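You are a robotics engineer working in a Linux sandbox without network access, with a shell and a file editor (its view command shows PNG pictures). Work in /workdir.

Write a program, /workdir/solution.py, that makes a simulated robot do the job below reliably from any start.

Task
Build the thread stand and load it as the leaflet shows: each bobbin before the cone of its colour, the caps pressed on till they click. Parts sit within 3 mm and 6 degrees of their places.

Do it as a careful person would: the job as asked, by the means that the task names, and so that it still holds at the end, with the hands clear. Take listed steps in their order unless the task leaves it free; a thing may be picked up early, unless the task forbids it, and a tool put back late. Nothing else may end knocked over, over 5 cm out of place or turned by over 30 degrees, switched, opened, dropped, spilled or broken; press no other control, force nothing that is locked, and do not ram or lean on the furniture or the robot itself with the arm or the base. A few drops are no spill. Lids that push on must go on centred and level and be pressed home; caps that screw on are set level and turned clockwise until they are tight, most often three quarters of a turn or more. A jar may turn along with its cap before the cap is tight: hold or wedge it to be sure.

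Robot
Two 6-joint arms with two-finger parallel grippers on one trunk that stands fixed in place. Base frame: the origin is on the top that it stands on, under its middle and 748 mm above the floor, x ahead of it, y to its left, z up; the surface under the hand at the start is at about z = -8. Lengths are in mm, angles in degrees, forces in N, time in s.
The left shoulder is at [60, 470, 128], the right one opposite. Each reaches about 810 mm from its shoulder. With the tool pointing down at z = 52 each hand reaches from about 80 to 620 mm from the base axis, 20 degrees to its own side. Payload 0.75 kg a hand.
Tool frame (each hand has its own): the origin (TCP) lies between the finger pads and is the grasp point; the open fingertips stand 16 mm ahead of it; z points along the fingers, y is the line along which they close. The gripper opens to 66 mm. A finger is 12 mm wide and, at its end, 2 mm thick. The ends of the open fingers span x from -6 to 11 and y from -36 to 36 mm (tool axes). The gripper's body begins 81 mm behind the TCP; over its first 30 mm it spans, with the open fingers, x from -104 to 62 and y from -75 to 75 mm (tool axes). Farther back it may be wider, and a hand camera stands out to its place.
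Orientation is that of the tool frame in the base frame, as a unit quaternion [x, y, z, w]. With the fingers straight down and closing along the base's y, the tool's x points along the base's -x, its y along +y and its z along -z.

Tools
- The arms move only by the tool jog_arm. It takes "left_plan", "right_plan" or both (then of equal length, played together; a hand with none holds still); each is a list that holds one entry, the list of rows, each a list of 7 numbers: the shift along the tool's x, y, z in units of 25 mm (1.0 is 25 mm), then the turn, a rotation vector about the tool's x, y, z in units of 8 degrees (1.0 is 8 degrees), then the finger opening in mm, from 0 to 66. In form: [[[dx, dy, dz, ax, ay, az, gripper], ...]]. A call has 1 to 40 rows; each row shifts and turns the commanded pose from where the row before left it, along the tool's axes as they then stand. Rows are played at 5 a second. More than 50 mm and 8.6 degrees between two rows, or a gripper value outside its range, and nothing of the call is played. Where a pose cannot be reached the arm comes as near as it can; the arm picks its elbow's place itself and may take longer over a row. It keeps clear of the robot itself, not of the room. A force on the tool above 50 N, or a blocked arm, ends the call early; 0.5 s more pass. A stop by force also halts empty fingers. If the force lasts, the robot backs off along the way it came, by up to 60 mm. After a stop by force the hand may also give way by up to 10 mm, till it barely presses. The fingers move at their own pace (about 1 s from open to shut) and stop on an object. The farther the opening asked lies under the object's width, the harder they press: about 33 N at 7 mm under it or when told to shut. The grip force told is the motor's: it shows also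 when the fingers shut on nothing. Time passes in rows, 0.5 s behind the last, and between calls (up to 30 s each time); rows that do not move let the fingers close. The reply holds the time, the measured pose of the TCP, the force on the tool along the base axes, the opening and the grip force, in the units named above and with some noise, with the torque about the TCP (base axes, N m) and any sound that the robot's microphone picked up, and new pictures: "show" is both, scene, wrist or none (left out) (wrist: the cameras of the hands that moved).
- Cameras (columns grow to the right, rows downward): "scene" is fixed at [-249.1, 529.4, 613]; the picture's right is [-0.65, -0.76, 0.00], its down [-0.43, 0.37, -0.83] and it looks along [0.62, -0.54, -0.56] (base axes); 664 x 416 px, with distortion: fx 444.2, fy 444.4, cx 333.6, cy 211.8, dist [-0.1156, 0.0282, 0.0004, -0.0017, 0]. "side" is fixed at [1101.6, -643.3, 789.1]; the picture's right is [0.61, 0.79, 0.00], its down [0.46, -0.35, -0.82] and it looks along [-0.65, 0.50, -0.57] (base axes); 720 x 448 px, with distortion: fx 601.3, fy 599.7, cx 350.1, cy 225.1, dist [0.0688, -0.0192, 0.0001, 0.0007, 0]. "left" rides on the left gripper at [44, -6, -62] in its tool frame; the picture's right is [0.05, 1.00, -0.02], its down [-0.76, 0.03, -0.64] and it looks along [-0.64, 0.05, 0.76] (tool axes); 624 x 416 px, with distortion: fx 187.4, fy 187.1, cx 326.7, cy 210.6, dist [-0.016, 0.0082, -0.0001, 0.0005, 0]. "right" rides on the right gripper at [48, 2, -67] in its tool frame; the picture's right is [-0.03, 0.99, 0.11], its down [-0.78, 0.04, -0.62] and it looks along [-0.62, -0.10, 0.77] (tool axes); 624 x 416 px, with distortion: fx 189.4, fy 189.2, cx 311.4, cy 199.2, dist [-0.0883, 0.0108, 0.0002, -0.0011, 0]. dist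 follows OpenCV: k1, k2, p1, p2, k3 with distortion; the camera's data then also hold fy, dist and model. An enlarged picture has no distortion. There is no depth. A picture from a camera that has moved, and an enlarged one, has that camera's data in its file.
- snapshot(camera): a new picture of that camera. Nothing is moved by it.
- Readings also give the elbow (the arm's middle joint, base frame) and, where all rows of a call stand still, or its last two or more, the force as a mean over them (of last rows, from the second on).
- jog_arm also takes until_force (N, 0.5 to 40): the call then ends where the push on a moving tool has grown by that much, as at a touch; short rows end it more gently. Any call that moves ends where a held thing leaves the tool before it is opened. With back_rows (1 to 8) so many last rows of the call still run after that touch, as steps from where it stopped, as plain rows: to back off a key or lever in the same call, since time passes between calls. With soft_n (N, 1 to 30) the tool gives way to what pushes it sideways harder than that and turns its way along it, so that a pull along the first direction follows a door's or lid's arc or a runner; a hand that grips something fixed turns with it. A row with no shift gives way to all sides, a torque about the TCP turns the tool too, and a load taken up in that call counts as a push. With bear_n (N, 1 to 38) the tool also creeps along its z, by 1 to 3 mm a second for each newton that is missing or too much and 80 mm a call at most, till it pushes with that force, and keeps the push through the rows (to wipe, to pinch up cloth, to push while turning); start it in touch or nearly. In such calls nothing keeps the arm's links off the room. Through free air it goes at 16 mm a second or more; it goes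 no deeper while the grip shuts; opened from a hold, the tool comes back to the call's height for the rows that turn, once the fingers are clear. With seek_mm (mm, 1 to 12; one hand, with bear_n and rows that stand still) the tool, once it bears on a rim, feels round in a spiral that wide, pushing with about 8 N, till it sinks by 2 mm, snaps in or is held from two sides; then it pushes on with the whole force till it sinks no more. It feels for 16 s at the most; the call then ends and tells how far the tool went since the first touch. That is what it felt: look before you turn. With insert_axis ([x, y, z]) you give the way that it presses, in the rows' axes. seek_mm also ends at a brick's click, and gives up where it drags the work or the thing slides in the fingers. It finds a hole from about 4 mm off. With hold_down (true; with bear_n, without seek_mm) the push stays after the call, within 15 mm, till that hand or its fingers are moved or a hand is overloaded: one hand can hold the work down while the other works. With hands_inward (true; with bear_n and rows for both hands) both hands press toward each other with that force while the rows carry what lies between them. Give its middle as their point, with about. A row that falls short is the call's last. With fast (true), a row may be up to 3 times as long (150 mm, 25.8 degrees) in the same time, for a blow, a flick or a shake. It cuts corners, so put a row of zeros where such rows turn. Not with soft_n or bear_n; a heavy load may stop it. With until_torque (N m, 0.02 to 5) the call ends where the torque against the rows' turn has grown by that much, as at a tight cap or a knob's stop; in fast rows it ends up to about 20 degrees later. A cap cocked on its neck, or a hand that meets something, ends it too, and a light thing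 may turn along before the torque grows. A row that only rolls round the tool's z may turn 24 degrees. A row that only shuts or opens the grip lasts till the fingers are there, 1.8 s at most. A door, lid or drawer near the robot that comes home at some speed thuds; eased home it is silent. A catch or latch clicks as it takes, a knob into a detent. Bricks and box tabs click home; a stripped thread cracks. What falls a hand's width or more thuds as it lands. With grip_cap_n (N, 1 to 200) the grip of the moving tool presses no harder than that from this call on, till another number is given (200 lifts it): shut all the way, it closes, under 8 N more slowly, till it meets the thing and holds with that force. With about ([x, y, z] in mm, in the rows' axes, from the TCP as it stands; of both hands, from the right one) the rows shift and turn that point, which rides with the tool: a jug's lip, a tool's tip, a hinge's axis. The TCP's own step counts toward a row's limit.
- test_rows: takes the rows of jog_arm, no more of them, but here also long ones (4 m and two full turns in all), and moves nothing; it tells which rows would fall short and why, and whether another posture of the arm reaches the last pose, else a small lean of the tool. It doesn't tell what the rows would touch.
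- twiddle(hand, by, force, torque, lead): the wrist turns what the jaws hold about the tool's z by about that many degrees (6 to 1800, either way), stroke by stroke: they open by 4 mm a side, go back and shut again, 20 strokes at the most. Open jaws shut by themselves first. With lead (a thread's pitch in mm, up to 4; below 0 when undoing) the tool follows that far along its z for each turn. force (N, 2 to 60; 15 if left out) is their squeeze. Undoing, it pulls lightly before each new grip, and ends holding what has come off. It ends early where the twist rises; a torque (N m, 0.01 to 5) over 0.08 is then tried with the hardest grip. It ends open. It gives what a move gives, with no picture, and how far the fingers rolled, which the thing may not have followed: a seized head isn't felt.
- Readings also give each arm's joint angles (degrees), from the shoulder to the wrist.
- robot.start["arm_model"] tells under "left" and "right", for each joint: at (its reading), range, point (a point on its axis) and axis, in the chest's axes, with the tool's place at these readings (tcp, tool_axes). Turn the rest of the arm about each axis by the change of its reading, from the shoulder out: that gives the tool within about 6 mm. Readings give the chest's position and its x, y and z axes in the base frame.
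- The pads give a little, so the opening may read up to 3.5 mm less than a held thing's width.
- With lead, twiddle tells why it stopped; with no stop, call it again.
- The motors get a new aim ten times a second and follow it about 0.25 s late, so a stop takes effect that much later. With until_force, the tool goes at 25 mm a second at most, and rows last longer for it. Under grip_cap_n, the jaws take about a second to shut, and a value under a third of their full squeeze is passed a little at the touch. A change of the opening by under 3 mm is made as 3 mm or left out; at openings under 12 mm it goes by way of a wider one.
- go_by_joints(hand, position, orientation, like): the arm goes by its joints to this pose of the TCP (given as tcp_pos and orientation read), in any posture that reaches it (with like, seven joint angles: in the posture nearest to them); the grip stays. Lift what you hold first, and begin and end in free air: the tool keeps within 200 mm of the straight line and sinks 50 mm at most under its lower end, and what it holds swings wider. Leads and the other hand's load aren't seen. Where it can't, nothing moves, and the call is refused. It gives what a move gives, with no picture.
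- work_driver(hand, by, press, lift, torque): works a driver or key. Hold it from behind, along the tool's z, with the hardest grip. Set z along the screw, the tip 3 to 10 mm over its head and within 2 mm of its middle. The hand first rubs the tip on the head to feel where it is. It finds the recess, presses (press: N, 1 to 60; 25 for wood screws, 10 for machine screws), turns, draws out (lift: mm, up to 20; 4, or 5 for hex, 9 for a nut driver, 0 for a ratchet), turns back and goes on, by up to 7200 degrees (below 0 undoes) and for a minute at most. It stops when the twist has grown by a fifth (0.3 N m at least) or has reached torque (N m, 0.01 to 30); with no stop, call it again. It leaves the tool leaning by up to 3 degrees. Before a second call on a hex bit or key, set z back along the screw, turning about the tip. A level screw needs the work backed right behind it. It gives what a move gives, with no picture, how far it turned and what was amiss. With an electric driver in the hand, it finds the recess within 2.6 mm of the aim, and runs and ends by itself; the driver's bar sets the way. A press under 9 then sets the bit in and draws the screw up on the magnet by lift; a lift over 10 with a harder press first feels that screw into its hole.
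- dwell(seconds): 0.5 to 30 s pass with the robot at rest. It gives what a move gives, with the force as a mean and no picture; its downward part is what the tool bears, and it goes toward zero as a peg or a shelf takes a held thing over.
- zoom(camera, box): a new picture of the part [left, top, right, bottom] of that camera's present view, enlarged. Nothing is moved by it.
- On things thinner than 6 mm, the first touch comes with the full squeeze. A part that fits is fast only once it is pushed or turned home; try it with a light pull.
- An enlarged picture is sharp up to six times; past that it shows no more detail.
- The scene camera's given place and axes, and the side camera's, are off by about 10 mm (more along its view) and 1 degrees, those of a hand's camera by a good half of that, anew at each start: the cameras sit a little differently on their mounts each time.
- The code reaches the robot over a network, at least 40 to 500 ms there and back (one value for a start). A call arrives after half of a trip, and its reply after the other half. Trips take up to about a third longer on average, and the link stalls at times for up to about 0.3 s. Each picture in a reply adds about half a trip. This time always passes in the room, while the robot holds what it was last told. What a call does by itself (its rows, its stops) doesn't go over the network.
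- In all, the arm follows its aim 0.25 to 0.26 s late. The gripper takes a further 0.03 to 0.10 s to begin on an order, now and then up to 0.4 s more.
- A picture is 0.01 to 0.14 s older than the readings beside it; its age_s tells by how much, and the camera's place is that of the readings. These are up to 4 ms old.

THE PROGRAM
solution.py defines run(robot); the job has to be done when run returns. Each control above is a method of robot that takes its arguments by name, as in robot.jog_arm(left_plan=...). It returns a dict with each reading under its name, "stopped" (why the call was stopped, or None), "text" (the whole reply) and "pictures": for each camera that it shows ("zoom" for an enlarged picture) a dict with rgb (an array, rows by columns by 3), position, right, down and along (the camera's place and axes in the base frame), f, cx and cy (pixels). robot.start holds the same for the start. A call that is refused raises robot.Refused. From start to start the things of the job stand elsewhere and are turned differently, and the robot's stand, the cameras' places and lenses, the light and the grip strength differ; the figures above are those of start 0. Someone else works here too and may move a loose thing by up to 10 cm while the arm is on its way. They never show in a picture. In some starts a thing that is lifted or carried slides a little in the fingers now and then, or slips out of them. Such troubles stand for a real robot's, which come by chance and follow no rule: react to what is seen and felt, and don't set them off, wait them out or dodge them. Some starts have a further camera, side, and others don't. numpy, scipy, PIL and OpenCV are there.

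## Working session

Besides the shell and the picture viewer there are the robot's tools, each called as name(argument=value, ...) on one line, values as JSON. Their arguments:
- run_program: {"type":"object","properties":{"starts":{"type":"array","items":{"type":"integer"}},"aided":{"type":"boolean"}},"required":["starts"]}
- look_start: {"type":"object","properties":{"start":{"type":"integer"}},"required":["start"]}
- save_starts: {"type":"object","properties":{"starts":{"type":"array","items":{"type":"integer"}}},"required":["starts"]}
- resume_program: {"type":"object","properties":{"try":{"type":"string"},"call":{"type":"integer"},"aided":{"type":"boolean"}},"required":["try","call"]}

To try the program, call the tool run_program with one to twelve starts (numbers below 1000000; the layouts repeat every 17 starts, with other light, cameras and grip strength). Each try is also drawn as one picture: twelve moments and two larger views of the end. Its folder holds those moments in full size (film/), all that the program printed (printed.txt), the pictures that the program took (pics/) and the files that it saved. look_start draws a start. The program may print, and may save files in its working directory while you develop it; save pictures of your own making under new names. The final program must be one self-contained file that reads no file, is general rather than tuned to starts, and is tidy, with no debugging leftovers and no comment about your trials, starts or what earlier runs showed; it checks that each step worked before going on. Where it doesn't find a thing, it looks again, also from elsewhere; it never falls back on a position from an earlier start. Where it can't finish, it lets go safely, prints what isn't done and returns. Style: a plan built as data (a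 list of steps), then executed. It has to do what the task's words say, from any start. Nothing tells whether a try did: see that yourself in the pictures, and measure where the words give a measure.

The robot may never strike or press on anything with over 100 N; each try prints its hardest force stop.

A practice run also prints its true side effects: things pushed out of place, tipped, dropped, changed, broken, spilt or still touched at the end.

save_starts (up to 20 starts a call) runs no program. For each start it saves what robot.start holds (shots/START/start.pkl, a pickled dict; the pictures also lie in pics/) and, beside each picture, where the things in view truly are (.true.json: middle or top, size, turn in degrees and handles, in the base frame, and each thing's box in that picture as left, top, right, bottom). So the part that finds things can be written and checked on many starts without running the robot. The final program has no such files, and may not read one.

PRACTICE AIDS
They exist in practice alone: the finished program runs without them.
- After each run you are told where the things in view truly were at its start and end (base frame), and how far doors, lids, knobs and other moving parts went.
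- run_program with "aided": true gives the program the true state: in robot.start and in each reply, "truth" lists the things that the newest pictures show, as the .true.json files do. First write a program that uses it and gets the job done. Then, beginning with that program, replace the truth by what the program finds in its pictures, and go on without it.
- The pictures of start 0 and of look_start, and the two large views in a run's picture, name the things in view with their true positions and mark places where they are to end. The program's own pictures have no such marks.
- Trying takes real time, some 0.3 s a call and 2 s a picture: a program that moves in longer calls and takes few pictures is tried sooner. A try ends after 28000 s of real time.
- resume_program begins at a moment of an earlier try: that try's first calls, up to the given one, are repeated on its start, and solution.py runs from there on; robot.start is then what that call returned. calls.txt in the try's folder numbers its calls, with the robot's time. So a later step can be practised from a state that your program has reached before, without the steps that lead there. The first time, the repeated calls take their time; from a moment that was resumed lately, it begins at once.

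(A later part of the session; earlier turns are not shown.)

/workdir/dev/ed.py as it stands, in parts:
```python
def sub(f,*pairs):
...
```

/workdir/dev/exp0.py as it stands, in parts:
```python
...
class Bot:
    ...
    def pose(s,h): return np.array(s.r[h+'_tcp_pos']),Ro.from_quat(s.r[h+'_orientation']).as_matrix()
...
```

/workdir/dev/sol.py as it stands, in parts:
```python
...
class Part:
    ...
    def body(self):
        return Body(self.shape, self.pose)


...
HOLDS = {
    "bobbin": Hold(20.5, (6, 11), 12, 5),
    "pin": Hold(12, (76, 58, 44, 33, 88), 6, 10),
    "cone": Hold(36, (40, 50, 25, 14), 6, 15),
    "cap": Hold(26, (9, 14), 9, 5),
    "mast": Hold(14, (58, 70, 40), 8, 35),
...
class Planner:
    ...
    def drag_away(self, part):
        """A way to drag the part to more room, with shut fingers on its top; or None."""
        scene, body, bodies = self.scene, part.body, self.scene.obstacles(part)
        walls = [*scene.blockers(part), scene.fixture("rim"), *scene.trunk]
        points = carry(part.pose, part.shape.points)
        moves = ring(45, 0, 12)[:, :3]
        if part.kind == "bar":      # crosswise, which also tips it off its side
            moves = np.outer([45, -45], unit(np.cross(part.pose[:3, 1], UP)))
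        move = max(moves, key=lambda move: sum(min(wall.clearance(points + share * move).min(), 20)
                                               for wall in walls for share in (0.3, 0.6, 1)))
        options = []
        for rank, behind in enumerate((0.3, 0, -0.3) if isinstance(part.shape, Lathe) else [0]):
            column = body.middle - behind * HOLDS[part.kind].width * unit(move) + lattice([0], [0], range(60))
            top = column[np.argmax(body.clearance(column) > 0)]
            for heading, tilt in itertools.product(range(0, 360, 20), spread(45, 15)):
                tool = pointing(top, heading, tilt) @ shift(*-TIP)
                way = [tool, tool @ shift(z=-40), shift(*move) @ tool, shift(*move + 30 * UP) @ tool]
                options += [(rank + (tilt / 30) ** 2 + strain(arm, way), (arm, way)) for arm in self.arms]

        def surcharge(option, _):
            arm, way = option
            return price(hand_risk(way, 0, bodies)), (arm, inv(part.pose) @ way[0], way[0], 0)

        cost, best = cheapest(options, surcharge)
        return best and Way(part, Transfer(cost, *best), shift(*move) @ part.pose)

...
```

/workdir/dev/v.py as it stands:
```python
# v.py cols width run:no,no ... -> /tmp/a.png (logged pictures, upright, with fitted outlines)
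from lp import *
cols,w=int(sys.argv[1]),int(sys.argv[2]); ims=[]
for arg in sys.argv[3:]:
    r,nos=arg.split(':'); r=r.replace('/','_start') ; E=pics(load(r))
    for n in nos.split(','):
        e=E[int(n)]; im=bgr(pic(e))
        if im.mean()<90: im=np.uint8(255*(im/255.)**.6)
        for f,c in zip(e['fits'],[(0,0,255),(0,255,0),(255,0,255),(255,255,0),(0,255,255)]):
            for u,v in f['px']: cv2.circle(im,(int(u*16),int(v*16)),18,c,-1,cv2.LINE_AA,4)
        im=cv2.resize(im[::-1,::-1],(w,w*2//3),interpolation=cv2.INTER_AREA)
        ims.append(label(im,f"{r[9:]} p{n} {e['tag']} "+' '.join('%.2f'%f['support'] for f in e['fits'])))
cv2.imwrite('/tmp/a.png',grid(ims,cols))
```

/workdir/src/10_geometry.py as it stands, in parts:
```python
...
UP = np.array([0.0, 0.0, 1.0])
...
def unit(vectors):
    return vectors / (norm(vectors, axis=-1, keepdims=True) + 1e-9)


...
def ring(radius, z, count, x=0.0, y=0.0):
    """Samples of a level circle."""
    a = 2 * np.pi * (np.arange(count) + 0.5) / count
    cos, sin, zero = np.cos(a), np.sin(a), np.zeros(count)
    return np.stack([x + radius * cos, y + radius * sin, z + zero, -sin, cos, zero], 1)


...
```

```bash
cd /workdir; cd dev; python3 v.py 2 640 037/216:13,16,20,23 >/dev/null 2>&1; sed -n 232,250p ../src/10_geometry.py
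```

```text
    """The kit's shapes. The stand's origin is the middle of its top, a part's that of its foot."""
    stand_pieces = [lattice((-66, 66), (-145, 145), (-PLATE, 0)),
                    lattice((SOCKET_X - 9.8, SOCKET_X + 9.8), (-9.8, 9.8), (0, SOCKET))]
    stand_edges = [rectangle(66, 145, 0, 6), ring(7.0, SOCKET, 16, SOCKET_X),
                   *(ring(5.4, 0, 14, HOLE_X, y) for y in PITCH)]
    bar_edges = [rectangle(9, 120, 14, 8), ring(4.4, 14, 20),
                 *(ring(2.5, 14, 8, 0, y) for y in PITCH)]
    mast = [[(5.8, 0), (7, 1.2), (7, 20)], [(9, 20), (9, 23.3), (8.3, 24)], [(7, 24), (7, 84)],
            [(9, 84), (9, 88)], [(4, 88), (4, 102.5), (2.5, 104)]]
    return {
        "stand": Plate(stand_pieces, stand_edges, scale),
        "bar": Shape([lattice((-9, 9), (-120, 120), (0, 14))], bar_edges, scale,
                     [rectangle(9, 120, 0, 8)]),
        "socket": Shape(stand_pieces[1:], [ring(7.3, SOCKET, 30, SOCKET_X)], scale,
                        [rectangle(9.8, 9.8, SOCKET, 2.5, SOCKET_X),
                         *(line(foot, foot + SOCKET * UP, 14) for foot in stand_pieces[1][::2])]),
        "peg": Lathe([[(2.75, 0), (2.75, 12.8), (1.55, 14)]], [(2.75, 12.8)], scale),
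        "bobbin": Lathe([[(10, 0), (10.25, 0.25), (10.25, 0.8)], [(9.05, 0.8), (9.05, 10.9)],
                         [(10.25, 10.9), (10.25, 11.45), (10, 11.7)]], [(3.3, 0.45), (3.3, 11.25)], scale),
```

View /tmp/a.png

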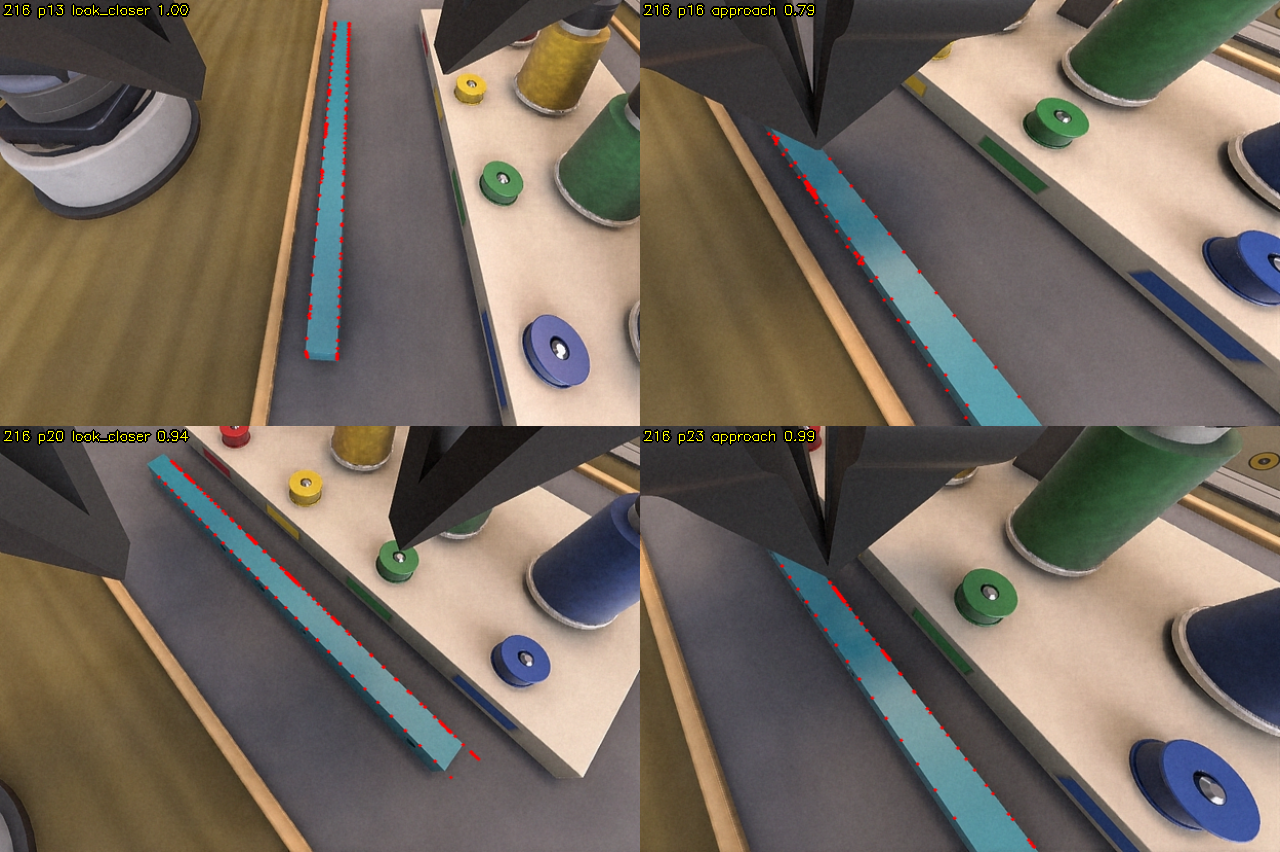

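```bash
cd /workdir/dev; python3 - <<'E'
from ed import sub
sub('50', '''        moves = ring(45, 0, 12)[:, :3]
        if part.kind == "bar":      # crosswise, which also tips it off its side
            moves = np.outer([45, -45], unit(np.cross(part.pose[:3, 1], UP)))
''','''        moves, leads = ring(45, 0, 12)[:, :3], (-0.3, 0, 0.3)
        if part.kind == "bar":      # crosswise; by its leading edge if it has to tip off its side
            moves = np.outer([45, -45], unit(np.cross(part.pose[:3, 1], UP)))
            leads = [0.27 * (abs(part.pose[2, 2]) < 0.8)]
''','''        for rank, behind in enumerate((0.3, 0, -0.3) if isinstance(part.shape, Lathe) else [0]):
            column = body.middle - behind * HOLDS''','''        for rank, lead in enumerate(leads):
            column = body.middle + lead * HOLDS''')
E
./build.sh lib; python3 mkres.py 034/216 313 bar teal >/dev/null; ./build.sh log.py res.py; grep -n "FINGER\b\|^TIP\|^PADS" ../src/10_geometry.py; sed -n '/^FINGER/,/^TIP/p' ../src/10_geometry.py
```

```text
300:FINGER = {
307:PADS = np.array([3.5, 0.0, 8.0])       # the middle of the grip
308:TIP = np.array([3.5, 0.0, 16.0])       # the end of the shut fingers
317:        at = {name: (x, side * (y + opening / 2), z) for name, (x, y, z) in FINGER.items()}
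FINGER = {
    "tip_near": (8.44, 0.18, 15.84), "tip_far": (-1.44, 0.13, 16.16), "tip_out": (8.65, 1.37, 15.87),
    "knee_in": (18.0, 6.5, -36.7), "knee_out": (19.25, 23.04, -36.36),
    "root_far": (-26.4, 7.54, -50.78), "root_out": (-26.4, 26.0, -55.0),
    "window_tip": (2.39, 1.64, -2.34), "window_far": (-17.5, 7.35, -55.39),
    "window_near": (10.0, 6.37, -43.18),
}
PADS = np.array([3.5, 0.0, 8.0])       # the middle of the grip
TIP = np.array([3.5, 0.0, 16.0])       # the end of the shut fingers
FINGER_EDGES = [("tip_near", "tip_far", 10), ("tip_out", "knee_out", 14),
                ("tip_far", "root_far", 14), ("window_tip", "window_far", 10),
                ("window_tip", "window_near", 10)]


def fingers(opening):
    pieces, edges = [], []
    for side in (-1, 1):
        at = {name: (x, side * (y + opening / 2), z) for name, (x, y, z) in FINGER.items()}
        pieces.append(list(at.values()))
        pieces.append(lattice((-27, 25), side * (opening / 2 + np.array([7, 27])), (-64, -40)))
        edges += [line(at[a], at[b], count) for a, b, count in FINGER_EDGES]
    return Shape(pieces, edges)
```

resume_program(try="034_start216", call=1221, aided=true)

```text
start 216: the program ran to its end; ended at 3470 s after 288 calls; force stops 0; side effects: none; picture: runs/038_start216/film.png
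truly, at the start (base frame, mm): thread stand base middle [296.0, -3.0, 43.0], turned -90.0 degrees; spool pin middle [304.0, 380.0, 42.0], turned -76.0 degrees; red thread cone middle [372.0, -210.0, 32.0], turned -90.0 degrees; red bobbin middle [511.0, -239.0, 0.0], turned 96.0 degrees; spool pin middle [499.0, 311.0, 6.0], turned -75.0 degrees; yellow thread cone middle [295.0, -210.0, 32.0], turned -90.0 degrees; yellow bobbin middle [155.0, -173.0, 6.0], turned -45.0 degrees; spool pin middle [311.0, 204.0, 49.0], turned 178.0 degrees; green thread cone middle [483.0, -294.0, 26.0], turned 177.0 degrees; green bobbin middle [210.0, -229.0, 6.0], turned -118.0 degrees; spool pin middle [373.0, 204.0, 49.0], turned 101.0 degrees; blue thread cone middle [349.0, -276.0, 32.0], turned 158.0 degrees; blue bobbin middle [346.0, -346.0, 6.0], turned 83.0 degrees; mast rod middle [343.0, 326.0, 50.0], turned 108.0 degrees; thread guide bar middle [175.0, -3.0, 7.0], turned -90.0 degrees; spool cap middle [239.0, 239.0, 9.0], turned -121.0 degrees
truly, at the end (base frame, mm): thread stand base middle [298.0, -6.0, 43.0], turned -90.0 degrees; red thread cone middle [304.0, 96.0, 57.0], turned 19.0 degrees; red bobbin middle [253.0, 96.0, 27.0], turned 98.0 degrees; yellow thread cone middle [304.0, 28.0, 57.0], turned 2.0 degrees; yellow bobbin middle [254.0, 28.0, 27.0], turned -46.0 degrees; green thread cone middle [304.0, -39.0, 57.0], turned -147.0 degrees; green bobbin middle [254.0, -39.0, 27.0], turned -119.0 degrees; blue thread cone middle [305.0, -107.0, 57.0], turned 170.0 degrees; blue bobbin middle [253.0, -107.0, 27.0], turned 71.0 degrees; mast rod middle [347.0, -6.0, 115.0], turned 66.0 degrees; thread guide bar middle [347.0, -6.0, 155.0], turned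 -90.0 degrees; spool cap middle [304.0, -107.0, 99.0], turned -69.0 degrees; spool cap middle [303.0, 27.0, 99.0], turned -22.0 degrees; spool cap middle [304.0, -40.0, 99.0], turned -171.0 degrees; spool cap middle [303.0, 95.0, 99.0], turned 91.0 degrees; small yellow t-shirt middle [551.0, 436.0, 25.0], its own corners (two of the hem, then the upper outer ends) [[471.0, 431.0, -4.0], [544.0, 439.0, -4.0], [599.0, 337.0, -4.0], [496.0, 513.0, -5.0]], the middle of its top edge [634.0, 413.0, -1.0], 21% lying open
```

```bash
cd /workdir; grep -v "inspect" runs/038_start216/o.txt | cut -c1-170 | grep -v "maybe\|closer\| off \|push" | head -70; cat runs/038_start216/printed.txt | tail -12
```

```text
[8 p2] search 3 ['teal bar']
[12 p4] refuted bar 0.83 ['steel', 'grey'] [-158.3 5.0 -11.6] -0.12
[16 p6] found teal bar 0.95 [-131.1 8.1 -12.1] 0.05
[18 p7] pick teal bar right 0.01 0.94 [-0.6 11.4 14.1] tilt 87.24 False
[18 p7] TROUBLE teal bar it is not where it was seen
[26 p10] search 3 ['teal bar']
[30 p12] refuted bar 0.85 ['steel', 'grey'] [-158.6 -2.6 -10.3] -0.12
[34 p14] found teal bar 0.92 [-131.3 8.2 -11.9] 0.05
[34 p14] PRINT Trying again, the teal bar: it is not where it was seen
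[36 p15] find stand 0.99 [-0.1 0.6 0.0 0.1 -0.0 0.0]
[40 p17] pick teal bar right 0.01 0.94 [0.1 4.0 13.8] tilt 86.97 False
[40 p17] TROUBLE teal bar it is not where it was seen
[48 p20] search 3 ['teal bar']
[50 p21] refuted bar 0.84 ['steel', 'grey'] [-158.1 8.3 -12.3] 0.01
[54 p23] refuted bar 0.73 ['steel', 'grey'] [-158.2 -9.8 -11.2] -0.11
[54 p23] PRINT Trying again, the teal bar: it is not where it was seen
[56 p24] find stand 0.99 [0.2 -0.0 0.1 0.1 -0.0 -0.0]
[93 p41] search 16 ['teal bar']
[95 p42] found teal bar 0.84 [-144.3 7.8 -12.5] 0.01
[95 p42] PRINT Trying again, the teal bar: it is not found
[97 p43] find stand 0.99 [0.2 0.4 0.1 0.1 -0.1 0.0]
[101 p45] pick teal bar right 0.01 0.93 [0.5 11.1 -13.2] tilt 89.59 True
[101 p45] TROUBLE teal bar it is not where it was seen
[109 p48] search 3 ['teal bar']
[111 p49] refuted bar 0.81 ['steel', 'grey'] [-158.0 -0.4 -12.2] 0.00
[115 p51] refuted bar 0.85 ['steel', 'grey', 'yellow'] [-147.2 19.2 -10.5] -0.08
[119 p53] refuted bar 0.72 ['steel', 'grey'] [-158.4 -21.9 -11.4] -0.11
[119 p53] PRINT Trying again, the teal bar: it is not where it was seen
[121 p54] find stand 1.00 [-0.2 -0.1 0.0 0.1 0.1 -0.0]
[157 p71] search 16 ['teal bar']
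[161 p73] found teal bar 0.93 [-131.6 8.7 -12.2] 0.06
[161 p73] PRINT Trying again, the teal bar: it is not found
[163 p74] find stand 0.99 [0.1 0.4 0.0 0.1 -0.1 0.0]
[167 p76] pick teal bar right 0.01 0.94 [0.2 4.0 13.6] tilt 86.28 False
[167 p76] TROUBLE teal bar it is not where it was seen
[175 p79] search 3 ['teal bar']
[179 p81] refuted bar 0.82 ['steel', 'grey'] [-159.0 -0.6 -11.6] -0.13
[183 p83] refuted bar 0.73 ['steel', 'grey'] [-158.4 -12.8 -11.3] -0.11
[183 p83] PRINT Trying again, the teal bar: it is not where it was seen
[185 p84] find stand 1.00 [0.0 0.2 0.1 0.2 -0.1 0.0]
[221 p101] search 16 ['teal bar']
[223 p102] found teal bar 0.95 [-129.0 10.7 -11.6] -0.24
[223 p102] PRINT Trying again, the teal bar: it is not found
[225 p103] find stand 0.99 [-0.1 0.3 0.1 0.1 -0.1 0.0]
[229 p105] pick teal bar right 0.01 0.88 [-0.2 -1.2 0.9] tilt 103.59 False
[232 p105]   at [0.9 0.2 -0.1]
[233 p105] TROUBLE teal bar no grip fitted, so it was dragged clear
[241 p108] search 3 ['teal bar']
[243 p109] found teal bar 0.93 [-108.6 11.1 -20.7] 1.00
[243 p109] PRINT Trying again, the teal bar: no grip fitted, so it was dragged clear
[245 p110] find stand 0.99 [0.4 0.1 0.1 0.1 -0.1 -0.0]
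[249 p112] pick teal bar right 0.18 0.91 [0.0 0.0 -0.0] tilt 15.00 True
[252 p112]   at [-0.0 1.7 -0.3]
[257 p114]   load 0.97 91 [0.2 -2.2 0.7 -0.1 0.0 -0.5]
[257 p114]   target 0.91 0 [-1.2 -0.2 -1.4] stand True [-0.4 -0.4 0.0]
[264 p114]     poise 6 1.30 [-0.2 -0.1] [-1.1 -1.3 -0.7] 1.10
[268 p114]   peck [0.1 0.4 -7.0] -2.40 1.34
[274 p115]   load 0.94 82 [-0.3 -0.0 -0.4 0.1 0.0 0.0]
[274 p115]   miss [-0.0 0.6 1.0] 2.27
[275 p115]    press 30 11.50 [0.1 0.2 0.9]
[277 p115]   home [0.2 0.0 1.0] False
[281 p116]   sits teal bar None 0.88 [-1.1 -0.2 -0.0 -0.2 -0.1 0.3]
[283 p117] find stand 1.00 [0.0 0.6 0.1 0.1 -0.1 -0.0]
[288 p118] end cpu 201 t 3470 mem 362
```

```bash
cd /workdir; cat src/40_scene.py
```

```text
# ------------------------------------------------------------------------------------- scene

HUES = {"red": -3, "yellow": 46, "green": 125, "teal": 185, "blue": 230}
COLOURS = ("red", "yellow", "green", "blue")
CREAM = np.array([1.04, 1.02, 0.94])        # the tint of the stand's plate
TILE = 60.0         # the side of the squares in which the table is searched
STUB = 14.0         # how deep a pin or the mast stands in the block


def samples(pictures, points, blockers=()):
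    """The colours that the pictures show at these points."""
    return np.vstack([np.ones((1, 3))] + [
        picture.gains * picture.colours(picture.project(points))[picture.shows(points, blockers)]
        for picture in pictures])


def white_balance(pictures, stand):
    """The gains that undo a camera's colour cast, by how it shows the stand's plate."""
    plate = np.median(samples(pictures, carry(stand, lattice(spread(50, 10), spread(120, 10), [0]))), 0)
    return CREAM * plate.mean() / plate


def paint(pictures, points, blockers=()):
    """The names that would do for the colour at these points; that of the nearest thread comes last."""
    colours = samples(pictures, points, blockers)
    chroma = colours @ np.exp(2j * np.pi * np.arange(3) / 3) / (colours.max(1) + 15)
    vivid = chroma[abs(chroma) >= np.percentile(abs(chroma), 85)].mean()
    off = {name: abs(np.angle(vivid / np.exp(1j * np.radians(hue)), deg=True)) for name, hue in HUES.items()}
    names = ["steel"] + ["grey"] * bool(np.median(abs(chroma)) < 0.42)
    if abs(vivid) > 0.15:
        names += ["teal"] * bool(off["teal"] < 32) + [min(COLOURS, key=off.get)]
    return names


class Part:
    """One of the kit's parts, with what is known of where it is."""

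    def __init__(self, kind, colour, shape):
        self.kind, self.colour, self.shape = kind, colour, shape
        self.pose = None        # None while it is held or lost
        self.seat = None        # its pose in the stand's frame, once it is seated
        self.tried = []         # the tool poses from which it was to be taken; a new try uses another
        # The share of its outline that has to show before it is taken: a bar slid lengthwise still
        # half fits, and the mast mirrors what it lies on.
        self.need = {"bar": 0.78, "mast": 0.52}.get(kind, 0.6)

    def __str__(self):
        return f"{self.colour} {self.kind}"

    @property
    def body(self):
        return Body(self.shape, self.pose)


class Relief:
    """A map of how high some bodies reach, a cell to the millimetre."""

    ORIGIN, SIZE = np.array([300, 900]), np.array([1200, 1800])

    def __init__(self, bodies):
        pieces = sorted((carry(pose, piece) for shape, pose in bodies for piece in shape.pieces),
                        key=lambda piece: piece[:, 2].max())
        self.heights = np.full(self.SIZE[::-1], pieces[0][:, 2].max(), np.float32)
        for piece in pieces:
            footprint = cv2.convexHull(np.int32(piece[:, :2] + self.ORIGIN))
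            cv2.fillConvexPoly(self.heights, footprint, piece[:, 2].max())

    def under(self, points):
        cells = np.clip(points[..., :2] + self.ORIGIN, 0, self.SIZE - 1).astype(int)
        return self.heights[cells[..., 1], cells[..., 0]]


Sighting = namedtuple("Sighting", "kind pose support colours")


class Scene:
    """What stands where, as far as the pictures have shown it."""

    def __init__(self, calibration, shoulders):
        self.calibration, self.scale = calibration, calibration.scale
        self.trunk = trunk(shoulders)
        self.shapes = kit(self.scale) | furnishings(self.scale)
        self.leaflet = Body(leaflet(1.0), calibration.tray() @ self.scaled(170, 0, TABLE_Z))
        contents = [*itertools.product(("bobbin", "cone"), COLOURS), *[("pin", "grey")] * 4,
                    *[("cap", "grey")] * 4, ("mast", "steel"), ("bar", "teal")]
        self.parts = [Part(kind, colour, self.shapes[kind]) for kind, colour in contents]

    def scaled(self, x, y, z):
        return shift(*self.scale * np.array([x, y, z], float))

    def on_stand(self, place):
        """The pose of a place on the stand, which is given at the kit's nominal size."""
        return self.calibration.stand() @ self.scaled(*place)

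    def fixture(self, name):
        place = self.calibration.stand if name == "stand" else self.calibration.tray
        return Body(self.shapes[name], place())

    def blockers(self, without=None):
        """The bodies that can hide something, the stand first."""
        for part in self.parts:
            if part.seat is not None:
                part.pose = self.calibration.stand() @ part.seat
        return [self.fixture("stand"), self.fixture("block"), self.leaflet,
                *(part.body for part in self.parts if part.pose is not None and part is not without)]

    def obstacles(self, without=None):
        """The bodies that the hands keep clear of."""
        return [*self.blockers(without), *map(self.fixture, ("table", "tray", "rim")), *self.trunk]

    @contextlib.contextmanager
    def ignoring(self, parts):
        """Leaves these parts out of the scene for a while."""
        everything, self.parts = self.parts, [part for part in self.parts if part not in parts]
        yield
        self.parts = everything

    @staticmethod
    def best_views(pictures, place, count):
        """The pictures that show most of the surroundings of a place, the best first."""
        around = place + lattice((-25, 0, 25), (-25, 0, 25), (0, 30))
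        merits = [picture.shows(around).mean() * min(picture.per_mm(place), 2.5) for picture in pictures]
        return [pictures[k] for k in np.argsort(merits)[::-1][:count] if merits[k] > 0.12]

    def restings(self, kind, lean, yaw, places, relief):
        """How a part would rest at each place: pairs of a pose at the first one and shifts from there."""
        shape, offsets = self.shapes[kind], places - places[0]
        if kind not in ("pin", "mast", "cone") or lean % 180 == 0:
            in_block = self.fixture("block").clearance(places + 5 * UP) < 0
            floors = relief.under(places) - STUB * self.scale * in_block * (kind in ("pin", "mast"))
            return [(resting(shape, places[0], lean, yaw), offsets + np.outer(floors - places[0, 2], UP))]
        # What is long settles at the lean that brings its middle lowest.
        poses = [resting(shape, places[0], lean + more, yaw) for more in spread(28, 7)]
        sides = np.array([carry(pose, shape.underside) for pose in poses])[:, :, None]
        lifts = (relief.under(sides + offsets) - sides[..., 2]).max(1)
        best = (lifts + [carry(pose, shape.middle)[2:] for pose in poses]).argmin(0)
        return [(poses[k], (offsets + np.outer(lifts[k], UP))[best == k]) for k in np.unique(best)]

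    def candidates(self, kind, lean, pictures, tiles):
        """The likeliest poses of a kind of part that rests on one of the tiles at this lean."""
        shape, found = self.shapes[kind], []
        round_about = isinstance(shape, Lathe) and lean % 180 == 0
        yaws = [0] if round_about else np.arange(0, 180 if kind == "bar" else 360, 380 / shape.radius)
        offsets = lattice(spread(TILE / 2, 2), spread(TILE / 2, 2), [0]) @ self.calibration.tray()[:3, :3].T
        offsets = offsets[np.argsort(norm(offsets, axis=1))]
        relief = Relief(body for body in self.obstacles() if body.shape.height < 70 and body.shape.radius > 90)
        for tile in tiles:
            views = self.best_views(pictures, tile, 3 if round_about else 2)
            for yaw in yaws if views else ():
                for pose, moves in self.restings(kind, lean, yaw, tile + offsets, relief):
                    scores = scan(views, Body(shape, pose), moves, 1.3 if round_about else 2)
                    for _ in range(3 if round_about else 1):
                        best = scores.argmax()
                        found.append((scores[best], shift(*moves[best]) @ pose))
                        scores[norm((moves - moves[best])[:, :2], axis=1) < 12] = 0
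        return [pose for score, pose in sorted(found, key=first, reverse=True)[:25] if score > 0.25]

    def judge(self, kind, pose, pictures, reach=5, without=None):
        """Fits a candidate in the best picture of it, and tries the result in the next best."""
        shape, blockers, matches = self.shapes[kind], self.blockers(without), []
        views = self.best_views(pictures, carry(pose, shape.middle), 2) or pictures[:1]
        turning = 0 if isinstance(shape, Lathe) and abs(pose[2, 2]) > 0.99 else reach
        for picture in views:
            matches.append(seek(picture, Body(shape, pose), reach, turning, blockers))
            pose = matches[0].pose
        counts = np.array([match.count for match in matches])
        support = counts @ [match.support for match in matches] / (counts.sum() + 6)
        return Sighting(kind, pose, support, paint(views, carry(pose, shape.inside), blockers))

    def examine(self, kind, pose, picture, reach, without=None):
        """Judges a candidate in a close picture; one that stands may lean, if that fits much better."""
        sighting = self.judge(kind, pose, [picture], reach, without)
        if sighting.support > 0.75 or abs(pose[2, 2]) < 0.8 or kind == "bar":
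            return sighting
        pose = seek(picture, Body(self.shapes[kind], pose), reach + 10, 0, self.blockers(without), 21).pose
        leaning = self.judge(kind, pose, [picture], 2, without)
        note("   leaning", sighting.support, leaning.support, angle(leaning.pose[:3, 2], UP))
        return leaning if leaning.support > max(sighting.support + 0.12, 0.72) else sighting

    def forget_moved(self, pictures):
        """Counts as lost the loose parts whose places these pictures show without them."""
        for part in self.parts:
            if part.pose is not None and part.seat is None:
                corners, blockers = part.body.corners, self.blockers(part)
                views = [picture for picture in pictures if picture.shows(corners, blockers).mean() > 0.7]
                if views and self.judge(part.kind, part.pose, views, 8, part).support < 0.5:
                    note("gone", part)
                    part.pose = None

    def sightings(self, kinds, pictures, tiles, tipped):
        """What looks like these kinds of part on the tiles, upright or tipped over."""
        found = []
        for kind in sorted(kinds):
            leans = [self.shapes[kind].lying] + [180] * (kind in ("cap", "cone")) if tipped else [0]
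            chance = 0.1 * (tipped and kind in ("cap", "bobbin"))       # a plain oblong fits many things
            for lean in leans:
                for rank, pose in enumerate(self.candidates(kind, lean, pictures, tiles), 1):
                    sighting = self.judge(kind, pose, pictures)
                    found.append(sighting._replace(support=sighting.support - chance + 0.18 * tipped / rank))
        return found

    def taken(self, sighting, bodies):
        """Whether one of the bodies fills the place of a sighting."""
        filled = carry(sighting.pose, self.shapes[sighting.kind].inside)
        return any((body.clearance(filled) < (-1 if body.shape.broad else 2)).mean() > 0.3 for body in bodies)

    def tiles(self, xs, ys):
        """The middles of the squares that cover these ranges, given in the tray's frame."""
        spots = lattice(*(np.arange(low + TILE / 2, high + TILE / 2, TILE) for low, high in (xs, ys)), [0])
        places = carry(self.calibration.tray(), spots - PLATE * self.scale * UP)
        room = np.min([body.clearance(places + 40 * UP) for body in (self.leaflet, *self.trunk)], 0)
        return places[room > -15]
```

```bash
cd /workdir; cat src/55_lookout.py
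```

```text
# ----------------------------------------------------------------------------- looking about

# The left hand's views of the stand for calibration: place, heading, tilt and finger opening.
CALIBRATION_VIEWS = [
    ((0, 150, 210), -75, 0, 66), ((-130, 60, 190), -20, 5, 50), ((20, 190, 145), -110, 15, 66),
    ((-50, 60, 120), -60, 22, 40), ((-110, 230, 145), -60, 35, 66), ((10, 150, 170), -135, -10, 66),
    ((-90, 130, 220), -45, 0, 66), ((-120, 10, 160), -5, 10, 50), ((0, 100, 150), -90, 10, 66),
]
# The places, in the tray's frame, that a survey looks at: first a quick round, then a thorough one.
QUICK_ROUND = [(x, y) for y in (320, -320) for x in (-110, -20, 70, 190)]
THOROUGH_ROUND = [(x, y) for y in (420, 230, 60, -60, -230, -420) for x in (-130, 30, 190)
                  if x < 190 or abs(y) > 200]


def around(points, margin):
    """Points that enclose the given ones with a margin."""
    return (np.reshape(points, (-1, 1, 3)) + margin * np.vstack([np.eye(3), -np.eye(3)])).reshape(-1, 3)


class Workshop:
    """Both arms and what they know of the table: moving about, calibrating and finding things."""

    def __init__(self, robot):
        self.calibration = Calibration()
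        self.arms = [Arm(robot, name, self.calibration) for name in ("left", "right")]
        self.scene = self.planner = None
        self.busy = None        # the arm that is not parked
        self.search_sides = [-15, 40, -45, 15, 70]

    @staticmethod
    def parking(arm):
        return pointing((270, arm.side * 420, 230), -arm.side * 12, 0)

    def travel(self, arm, goal, load=None):
        """Takes a hand to a pose in free air, once the other one is out of the way."""
        if self.busy is not arm:
            self.park()
        self.busy = arm
        arm.anchor()
        arm.follow(self.planner.route(arm, goal, load) if self.planner else [arm.posture(goal)])

    def park(self):
        if self.busy:
            self.travel(self.busy, self.parking(self.busy))
            self.busy = None

    def calibrate(self):
        """Finds the stand and learns each arm's errors from it. Gives the (arm, picture) pairs."""
        calibration, stand, seen = self.calibration, kit(1.0)["stand"], []
        for arm in self.arms:
            count = 0
            for (x, y, z), heading, tilt, opening in CALIBRATION_VIEWS:
                tool = calibration.stand() @ pointing((x, arm.side * y, z), arm.side * heading, tilt)
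                if count == 6 or arm.posture(tool) is None:
                    continue
                arm.order = opening
                self.travel(arm, tool)
                picture = arm.look()
                arm.observe_fingers(picture)
                starts = [inv(picture.pose) @ guess for guess in plate_guesses(picture, calibration.stand())]
                poses = (arm.observe(picture, stand, calibration.stand, 8, 0.75, start=start)
                         for start in [None] * (count > 2) + starts)
                pose = next((pose for pose in poses if pose is not None), None)
                if pose is None:
                    continue
                seen.append((arm, picture, pose))
                count += 1
                if count % 3 == 0:      # the first views were weighed at a poor estimate
                    calibration.forget()
                    for other, picture, pose in seen:
                        other.observe_fingers(other.register(picture))
                        other.observe(picture, stand, calibration.stand, 2, 0.7, start=pose)
            note("calibrated", arm.name, count, calibration.state[:4], calibration.errors(arm.index)[:6])
            if count < 3:
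                raise Trouble("the stand is not found")
            arm.gains = white_balance([arm.register(entry[1]) for entry in seen[-count:]], calibration.stand())
        calibration.centre_tray()
        calibration.fix_scale()
        self.scene = Scene(calibration, [arm.shoulder for arm in self.arms])
        self.planner = Planner(self.scene, self.arms)
        return [(arm, picture) for arm, picture, _ in seen]

    def aim_at(self, points, height, bias=0.0, slant=25.0, arm=None, load=None):
        """Points a hand's camera at the points from a height over the stand's top. Gives its arm.

        The camera looks away from its arm's shoulder, turned by the bias as far as it can.
        """
        place, options = points.mean(0), []
        eye_z = self.calibration.stand()[2, 3] + height
        for hand_used, swing, tilt in itertools.product([arm] if arm else self.arms, spread(100, 20), (0, 15, 30)):
            heading = bearing(place - hand_used.shoulder) + swing
            steep = max(slant, tilt + 20)
            eye = place + (eye_z - place[2]) * carry(turn("z", heading), (-np.tan(np.radians(steep)), 0, 1))
            tool = pointing(eye, heading, tilt) @ shift(*-hand_used.lens_pose()[:3, 3])
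            cost = ((swing - bias) / 60) ** 2 + abs(tilt + 25 - slant) / 30 + 0.3 * (hand_used is not self.busy)
            options.append((cost + strain(hand_used, [tool]), (hand_used, tool)))
        obstacles = self.scene.obstacles()
        _, best = cheapest(options, lambda option, _: (price(hand_risk(option[1:], 66, obstacles, 15)), option))
        if best is None:
            raise Trouble("no hand can look there")
        arm, tool = best
        if not load:
            arm.order = 66
        self.travel(arm, tool, load)
        return arm

    def survey(self, places, bias, views=()):
        """Looks at these places on and beside the tray. Gives the pictures."""
        scene, calibration, views = self.scene, self.calibration, list(views)
        for x, y in places:
            area = carry(calibration.tray(), lattice((x - 90, x + 120), (y - 170, y + 170), (-25, 30)))
            with contextlib.suppress(Trouble):
                arm = self.aim_at(area, 245, bias * np.sign(y), 20)
                views.append((arm, arm.look(area)))
        for arm, picture in views:
            arm.observe(picture, scene.shapes["landmarks"], calibration.tray, 5, 0.6, [scene.fixture("stand")])
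        return [arm.register(picture) for arm, picture in views]

    def look_closer(self, sighting):
        """Checks a doubtful sighting from close by, and from a second side unless it is plain then."""
        kind, shape = sighting.kind, self.scene.shapes[sighting.kind]
        area = around(Body(shape, sighting.pose).corners, 22)
        either_way = kind in ("mast", "cap") and abs(sighting.pose[2, 2]) < 0.8
        for bias, slant, reach in ((-30, 25, 14), (35, 35, 4)):
            with contextlib.suppress(Trouble):
                picture = self.aim_at(area, 190, bias, slant).look(area)
                poses = [sighting.pose] + [end_for_end(shape, sighting.pose)] * bool(either_way)
                sighting = max((self.scene.examine(kind, pose, picture, reach) for pose in poses),
                               key=lambda sighting: sighting.support)
                note("   closer", sighting.kind, sighting.support)
                if not 0.52 < sighting.support < 0.8:
                    break
        return sighting

    def identify(self, pictures, tiles, kinds, plain=0.76):
        """Finds lost parts of these kinds in the pictures, with a closer look unless their support is plain."""
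        scene, found, refuted = self.scene, [], []

        def claimant(sighting):
            return next((part for part in scene.parts if part.pose is None and part.kind == sighting.kind
                         and part.colour in sighting.colours and not scene.taken(sighting, scene.blockers())), None)

        for tipped, least in ((False, 0.62), (True, 0.48)):
            lost = {part.kind for part in scene.parts if part.pose is None}
            found += scene.sightings(lost & kinds, pictures, tiles, tipped)
            found.sort(key=lambda sighting: -sighting.support)
            while found and found[0].support > least and len(refuted) < 8:
                sighting = found.pop(0)
                middle, axis = carry(sighting.pose, scene.shapes[sighting.kind].middle), sighting.pose[:3, 2]
                if not claimant(sighting) or any(kind == sighting.kind and norm(place - middle) < 5
                                                 and way @ axis > 0.98 for kind, place, way in refuted):
                    continue
                note("  maybe", sighting.kind, sighting.support)
                if sighting.support < plain or tipped:
                    sighting = self.look_closer(sighting)
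                if sighting.support > 0.6 and claimant(sighting):
                    note("found", claimant(sighting), sighting.support, (inv(self.calibration.tray()) @ sighting.pose)[:3, 3], sighting.pose[2, 2])
                    claimant(sighting).pose = sighting.pose
                else:
                    note("refuted", sighting.kind, sighting.support, sighting.colours, (inv(self.calibration.tray()) @ sighting.pose)[:3, 3], sighting.pose[2, 2])
                    refuted.append((sighting.kind, middle, axis))

    def take_stock(self, views):
        """Finds all the parts."""
        scene, pictures = self.scene, self.survey(QUICK_ROUND, 25, views)
        self.identify(pictures, scene.tiles((-150, -90), (-30, 30)), {"bar"})
        sides = np.vstack([scene.tiles((-200, 330), ys) for ys in ((130, 520), (-520, -130))])
        self.identify(pictures, sides, set(HOLDS) - {"bar"})
        self.search()

    def search(self, near=None):
        """Finds lost parts again: near a place, or else all over the table, each time from a new side."""
        scene = self.scene
        if all(part.pose is not None for part in scene.parts):
            return
        if near is not None:
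            x, y, _ = carry(inv(self.calibration.tray()), near)
            pictures = self.survey([(x - 50, y), (x + 50, y)], 0) + self.survey([(x - 50, y)], 50)
            tiles = scene.tiles((x - 150, x + 150), (y - 150, y + 150))
        elif self.search_sides:
            pictures = self.survey(THOROUGH_ROUND, self.search_sides.pop(0))
            tiles = scene.tiles((-260, 340), (-570, 570))
        else:
            return
        note("search", len(pictures), [str(part) for part in scene.parts if part.pose is None])
        scene.forget_moved(pictures)
        self.identify(pictures, tiles, set(HOLDS), plain=1.0)

    def find_stand(self, arm=None, load=None):
        """Finds the stand again, which may have been moved."""
        calibration, (stand, *others) = self.calibration, self.scene.blockers()
        for bias in (0, 40, -40):
            arm = self.aim_at(stand.corners, 280, bias, 28, arm, load)
            picture = arm.look(around(stand.corners, 80))
            blockers = others + [Body(load.shape, arm.tool() @ load.pose)] if load else others
            match = seek(picture, stand, 120, 30, blockers)
            note("find stand", match.support, offset(inv(stand.pose) @ match.pose))
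            if match.support > 0.55:
                calibration.loosen_stand(50)
                arm.observe(picture, stand.shape, calibration.stand, 4, 0.5, blockers,
                            start=inv(picture.pose) @ match.pose)
                return
        raise Trouble("the stand is not found")

    def read_leaflet(self):
        """The stations' colours, left to right, as the leaflet's view from above shows them."""
        scene, expected = self.scene, self.scene.leaflet.pose
        for aside, bias in ((0, -25), (0, -40), (120, -30), (-100, -10)):
            drawing = carry(scene.leaflet.pose @ shift(y=aside), scene.leaflet.shape.marks[:, :3])
            picture = self.aim_at(drawing, 200, bias, 45, self.arms[1]).look(around(drawing, 70))
            shapes = [leaflet(size) for size in np.arange(0.9, 1.08, 0.015)]
            matches = [seek(picture, Body(shape, expected), 140, 24) for shape in shapes]
            shape, match = max(zip(shapes, matches), key=lambda entry: entry[1].support * entry[1].count)
            note("leaflet", shape.scale, match.support, match.count, offset(inv(expected) @ match.pose))
            if match.support < 0.7 or match.count < 80:
                continue
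            scene.leaflet = Body(shape, match.pose)
            discs = [shape.scale * carry(DRAWING, ring(6.5, 0, 12, PEG_X, y)[:, :3]) for y in PITCH]
            colours = [paint([picture], carry(match.pose, disc))[-1] for disc in discs]
            note("leaflet", colours)
            if sorted(colours) == sorted(COLOURS):
                return colours
        raise Trouble("the leaflet cannot be read")
```

```bash
cd /workdir/dev; cat rp.py; echo ------; cat log.py; echo ------; cat mkres.py; python3 v.py 2 640 038/216:7,17,23,45 >/dev/null 2>&1
```

```text
# rp.py glob : re-judge logged picks / sits, re-plan
from lp import *
import lp,re
from collections import defaultdict
np.set_printoptions(precision=1,suppress=True,linewidth=170)
num=lambda s:[float(x) for x in re.findall(r'-?\d+\.?\d*',s)]
ld=lp.load; plan=build_plan(COLOURS); D=defaultdict(list)
for d in sorted(glob.glob('/workdir/runs/'+sys.argv[1]+'*')):
    run=d.split('/')[-1]; L=ld(run); E=pics(L); lp.load=lambda r:L
    for l in open(d+'/o.txt'):
        m=re.match(r'\[(\d+) p(-?\d+)\] +(\S+) ?(.*)',l); c,p,k,r=m.groups(); no=int(p)
        if k not in('pick','sits'): continue
        kind=r.split()[1]; e=E[no]; _,job=rebuild(run,no); sc=job.scene; sc.blockers(); P=pic(e)
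        if not e['fits']: continue
        part=min((q for q in sc.parts if q.kind==kind and q.pose is not None),key=lambda q:norm((q.pose-e['fits'][0]['start'])[:3,3]))
        v=num(r)
        if k=='pick':
            s=sc.examine(kind,part.pose,P,14,part); old,oo=v[1],np.array(v[2:5])
            done=[q.seat for q in sc.parts if q.seat is not None and q.kind==kind]
            step=next(t for t in plan if t[:2]==(kind,part.colour) and not any(np.allclose(x,sc.scaled(*t.seat)) for x in done))
            if min(norm((part.pose[:3,3]-a.shoulder)[:2]) for a in job.arms)<250 or kind=='bar' or v[-1]>45:
                try: q,tr,rest=job.choose(step); cost=tr.cost
                except Trouble: cost=99
                if abs(cost-v[0])>.15: print(run,no,kind,'cost',v[0],round(cost,2),q is part,rest is not None,part.pose[:3,3])
        else: s=sc.judge(kind,part.pose,[P],5,part); old,oo=v[-7],np.array(v[-6:-3])
        nn=offset(inv(part.pose)@s.pose)[:3]; D[k,kind].append((old,s.support))
        if norm(nn-oo)>1.2 and max(old,s.support)>.3: print(run,no,k,kind,old,round(s.support,2),oo,nn)
for k,v in sorted(D.items()): v=np.array(v); print(k,np.median(v,0)*100,np.sort(v,axis=0)[:3].T.ravel()*100)
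------
# ---- dev logging
import pickle, time, traceback
np.set_printoptions(precision=1,suppress=True,linewidth=190)
LOG=[]; OUT=open('o.txt','w'); STATE={'calls':0,'t':0,'p':0}
def fmt(v):
    if isinstance(v,np.ndarray) and v.ndim==1: return '['+' '.join('%.1f'%x for x in v)+']'
    return '%.2f'%v if isinstance(v,(float,np.floating)) else str(v)
def note(*a): print('[%d p%d]'%(STATE['calls'],STATE['p']-1),*map(fmt,a),file=OUT,flush=True)
say=note; MAXCALLS=2200; MAXPICS=280
import resource, builtins
def print(*a,**k): builtins.print(*a,**k) if k else note('PRINT',*a)
class Spy:
    def __init__(s,r): s.r=r; s.start=r.start; s.Refused=r.Refused; s.truth=r.start.get('truth')
    def __getattr__(s,n):
        def f(**k):
            if STATE['calls']>MAXCALLS or STATE['p']>MAXPICS: raise SystemExit('dev cut-off')
            z=getattr(s.r,n)(**k); STATE['calls']+=1; STATE['t']=z.get('time',STATE['t']); s.last=z
            if z.get('truth'): s.truth=z['truth']
            if n not in('zoom','snapshot'):
                ex=[l for l in z['text'].split('\n') if not l.startswith(('left_','right_','time','chest','stops so far')) and 'joints allow' not in l]
                if ex: note('   !!',[e[:160] for e in ex])
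            return z
        return f
_look=Arm.look
def look(s,*a,**k):
    p=_look(s,*a,**k); d=dict(s.robot.last['pictures']['zoom']); d['rgb']=cv2.imencode('.png',d['rgb'])[1]
    p.no=STATE['p']; STATE['p']+=1; sc=STATE['job'].scene
    LOG.append(dict(kind='pic',no=p.no,call=STATE['calls'],hand=s.name,data=d,pose=p.pose,joints=p.joints,opening=s.opening,lens_pose=s.lens_pose(),state=s.calibration.state.copy(),cov=s.calibration.covariance.copy(),scale=s.calibration.scale,truth=s.robot.truth,tag=traceback.extract_stack()[-2].name,fits=[],parts=sc and [(q.pose,q.seat) for q in sc.parts],leaflet=sc and sc.leaflet.pose))
    p.entry=LOG[-1]
    return p
Arm.look=look
_play=Arm.play
def play(s,aims,**k):
    try: return _play(s,aims,**k)
    finally: LOG.append(dict(kind='move',call=STATE['calls'],hand=s.name,aim=s.inverse(aims[-1]),joints=s.joints,force=s.force,torque=s.robot.last.get(s.name+'_wrist_torque'),opening=s.opening,order=s.order,rows=len(aims),lead=s.lead.copy(),rising=s.rising.copy(),tags=[f.name for f in traceback.extract_stack()[-6:-1]]))
Arm.play=play
_fit=fit
def fit(picture,body,pivot,covariance,reach,blockers=(),start=None):
    m=_fit(picture,body,pivot,covariance,reach,blockers,start)
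    if hasattr(picture,'entry') and picture.no==STATE['p']-1 and len(picture.entry['fits'])<5:
        sc=STATE['job'].scene; name=sc and next((n for n,v in sc.shapes.items() if v is body.shape),None)
        picture.entry['fits'].append(dict(px=picture.outline(Body(body.shape,m.pose),blockers)[1],support=m.support,name=name,pose=m.pose,start=body.pose,cam=picture.pose))
    return m
_init=Job.__init__
def init(s,r): STATE['job']=s; _init(s,r)
Job.__init__=init
_run=run
def run(robot):
    robot=Spy(robot); LOG.append(dict(kind='start',r=dict(robot.start)))
    try: _run(robot)
    except SystemExit: note('CUT')
    finally: note('end cpu %.0f t %.0f mem %d'%(time.process_time(),STATE['t'],resource.getrusage(0).ru_maxrss/1024)); pickle.dump(LOG,open('log.pkl','wb'))
------
# mkres.py run picno [lost kind colour] -> res.py : goes on with the job from a logged state
from lp import *
import base64,zlib
run,no=sys.argv[1],int(sys.argv[2]); L,job=rebuild(run,no); E=pics(L); e=E[no]; st=dict(L[0]['r']); st.pop('truth',None)
st['pictures']={k:dict(v,rgb=v['rgb']*0) for k,v in st['pictures'].items() if k in('left','right')}
gains={a.name:white_balance([a.register(pic(x)) for x in E if x['tag']=='calibrate' and x['hand']==a.name],job.calibration.stand()) for a in job.arms}
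mv={a.name:[m for m in L if m['kind']=='move' and m['hand']==a.name and m['call']<=e['call']][-1] for a in job.arms}
D=dict(start=st,e={k:e[k] for k in('state','cov','scale','leaflet','parts')},gains=gains,mv=mv,lost=tuple(sys.argv[3:5]))
open('res.py','w').write('import base64,zlib\nD=pickle.loads(zlib.decompress(base64.b64decode(%r)))\n'%base64.b64encode(zlib.compress(pickle.dumps(D)))+'''
def _run(robot):
    now=robot.dwell(seconds=0.5); robot.start=D['start']; LOG[0]['r']=D['start']; job=Job(robot); cal=job.calibration; e=D['e']
    cal.state,cal.covariance,cal.scale=e['state'],e['cov'],e['scale']; sc=job.scene=Scene(cal,[a.shoulder for a in job.arms]); job.planner=Planner(sc,job.arms)
    sc.leaflet=Body(leaflet(cal.scale),e['leaflet']); plan=build_plan(COLOURS)
    for p,(a,b) in zip(sc.parts,e['parts']): p.pose,p.seat=a,b
    for a in job.arms:
        n=a.name; a.aim=frame(Rotation.from_quat(now[n+'_orientation']).as_matrix(),now[n+'_tcp_pos']); a.joints=a.inverse(a.aim); a.adrift=now; a.opening=now[n+'_width']; a.gains=D['gains'][n]; a.lead=D['mv'][n]['lead']
    job.busy=max(job.arms,key=lambda a:norm((a.tool()-job.parking(a))[:3,3]))
    job.seated={t:p for t in plan for p in sc.parts if p.kind==t.kind and p.seat is not None and np.allclose(p.seat,sc.scaled(*t.seat))}
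    for p in sc.parts:
        if (p.kind,p.colour)==D['lost']: near,p.pose=p.body.middle,None; job.search(near)
    try: job.work_through([t for t in plan if t.kind==D['lost'][0]])
    except Trouble as t: note('GIVE UP',t)
    job.withdraw()
''')
```

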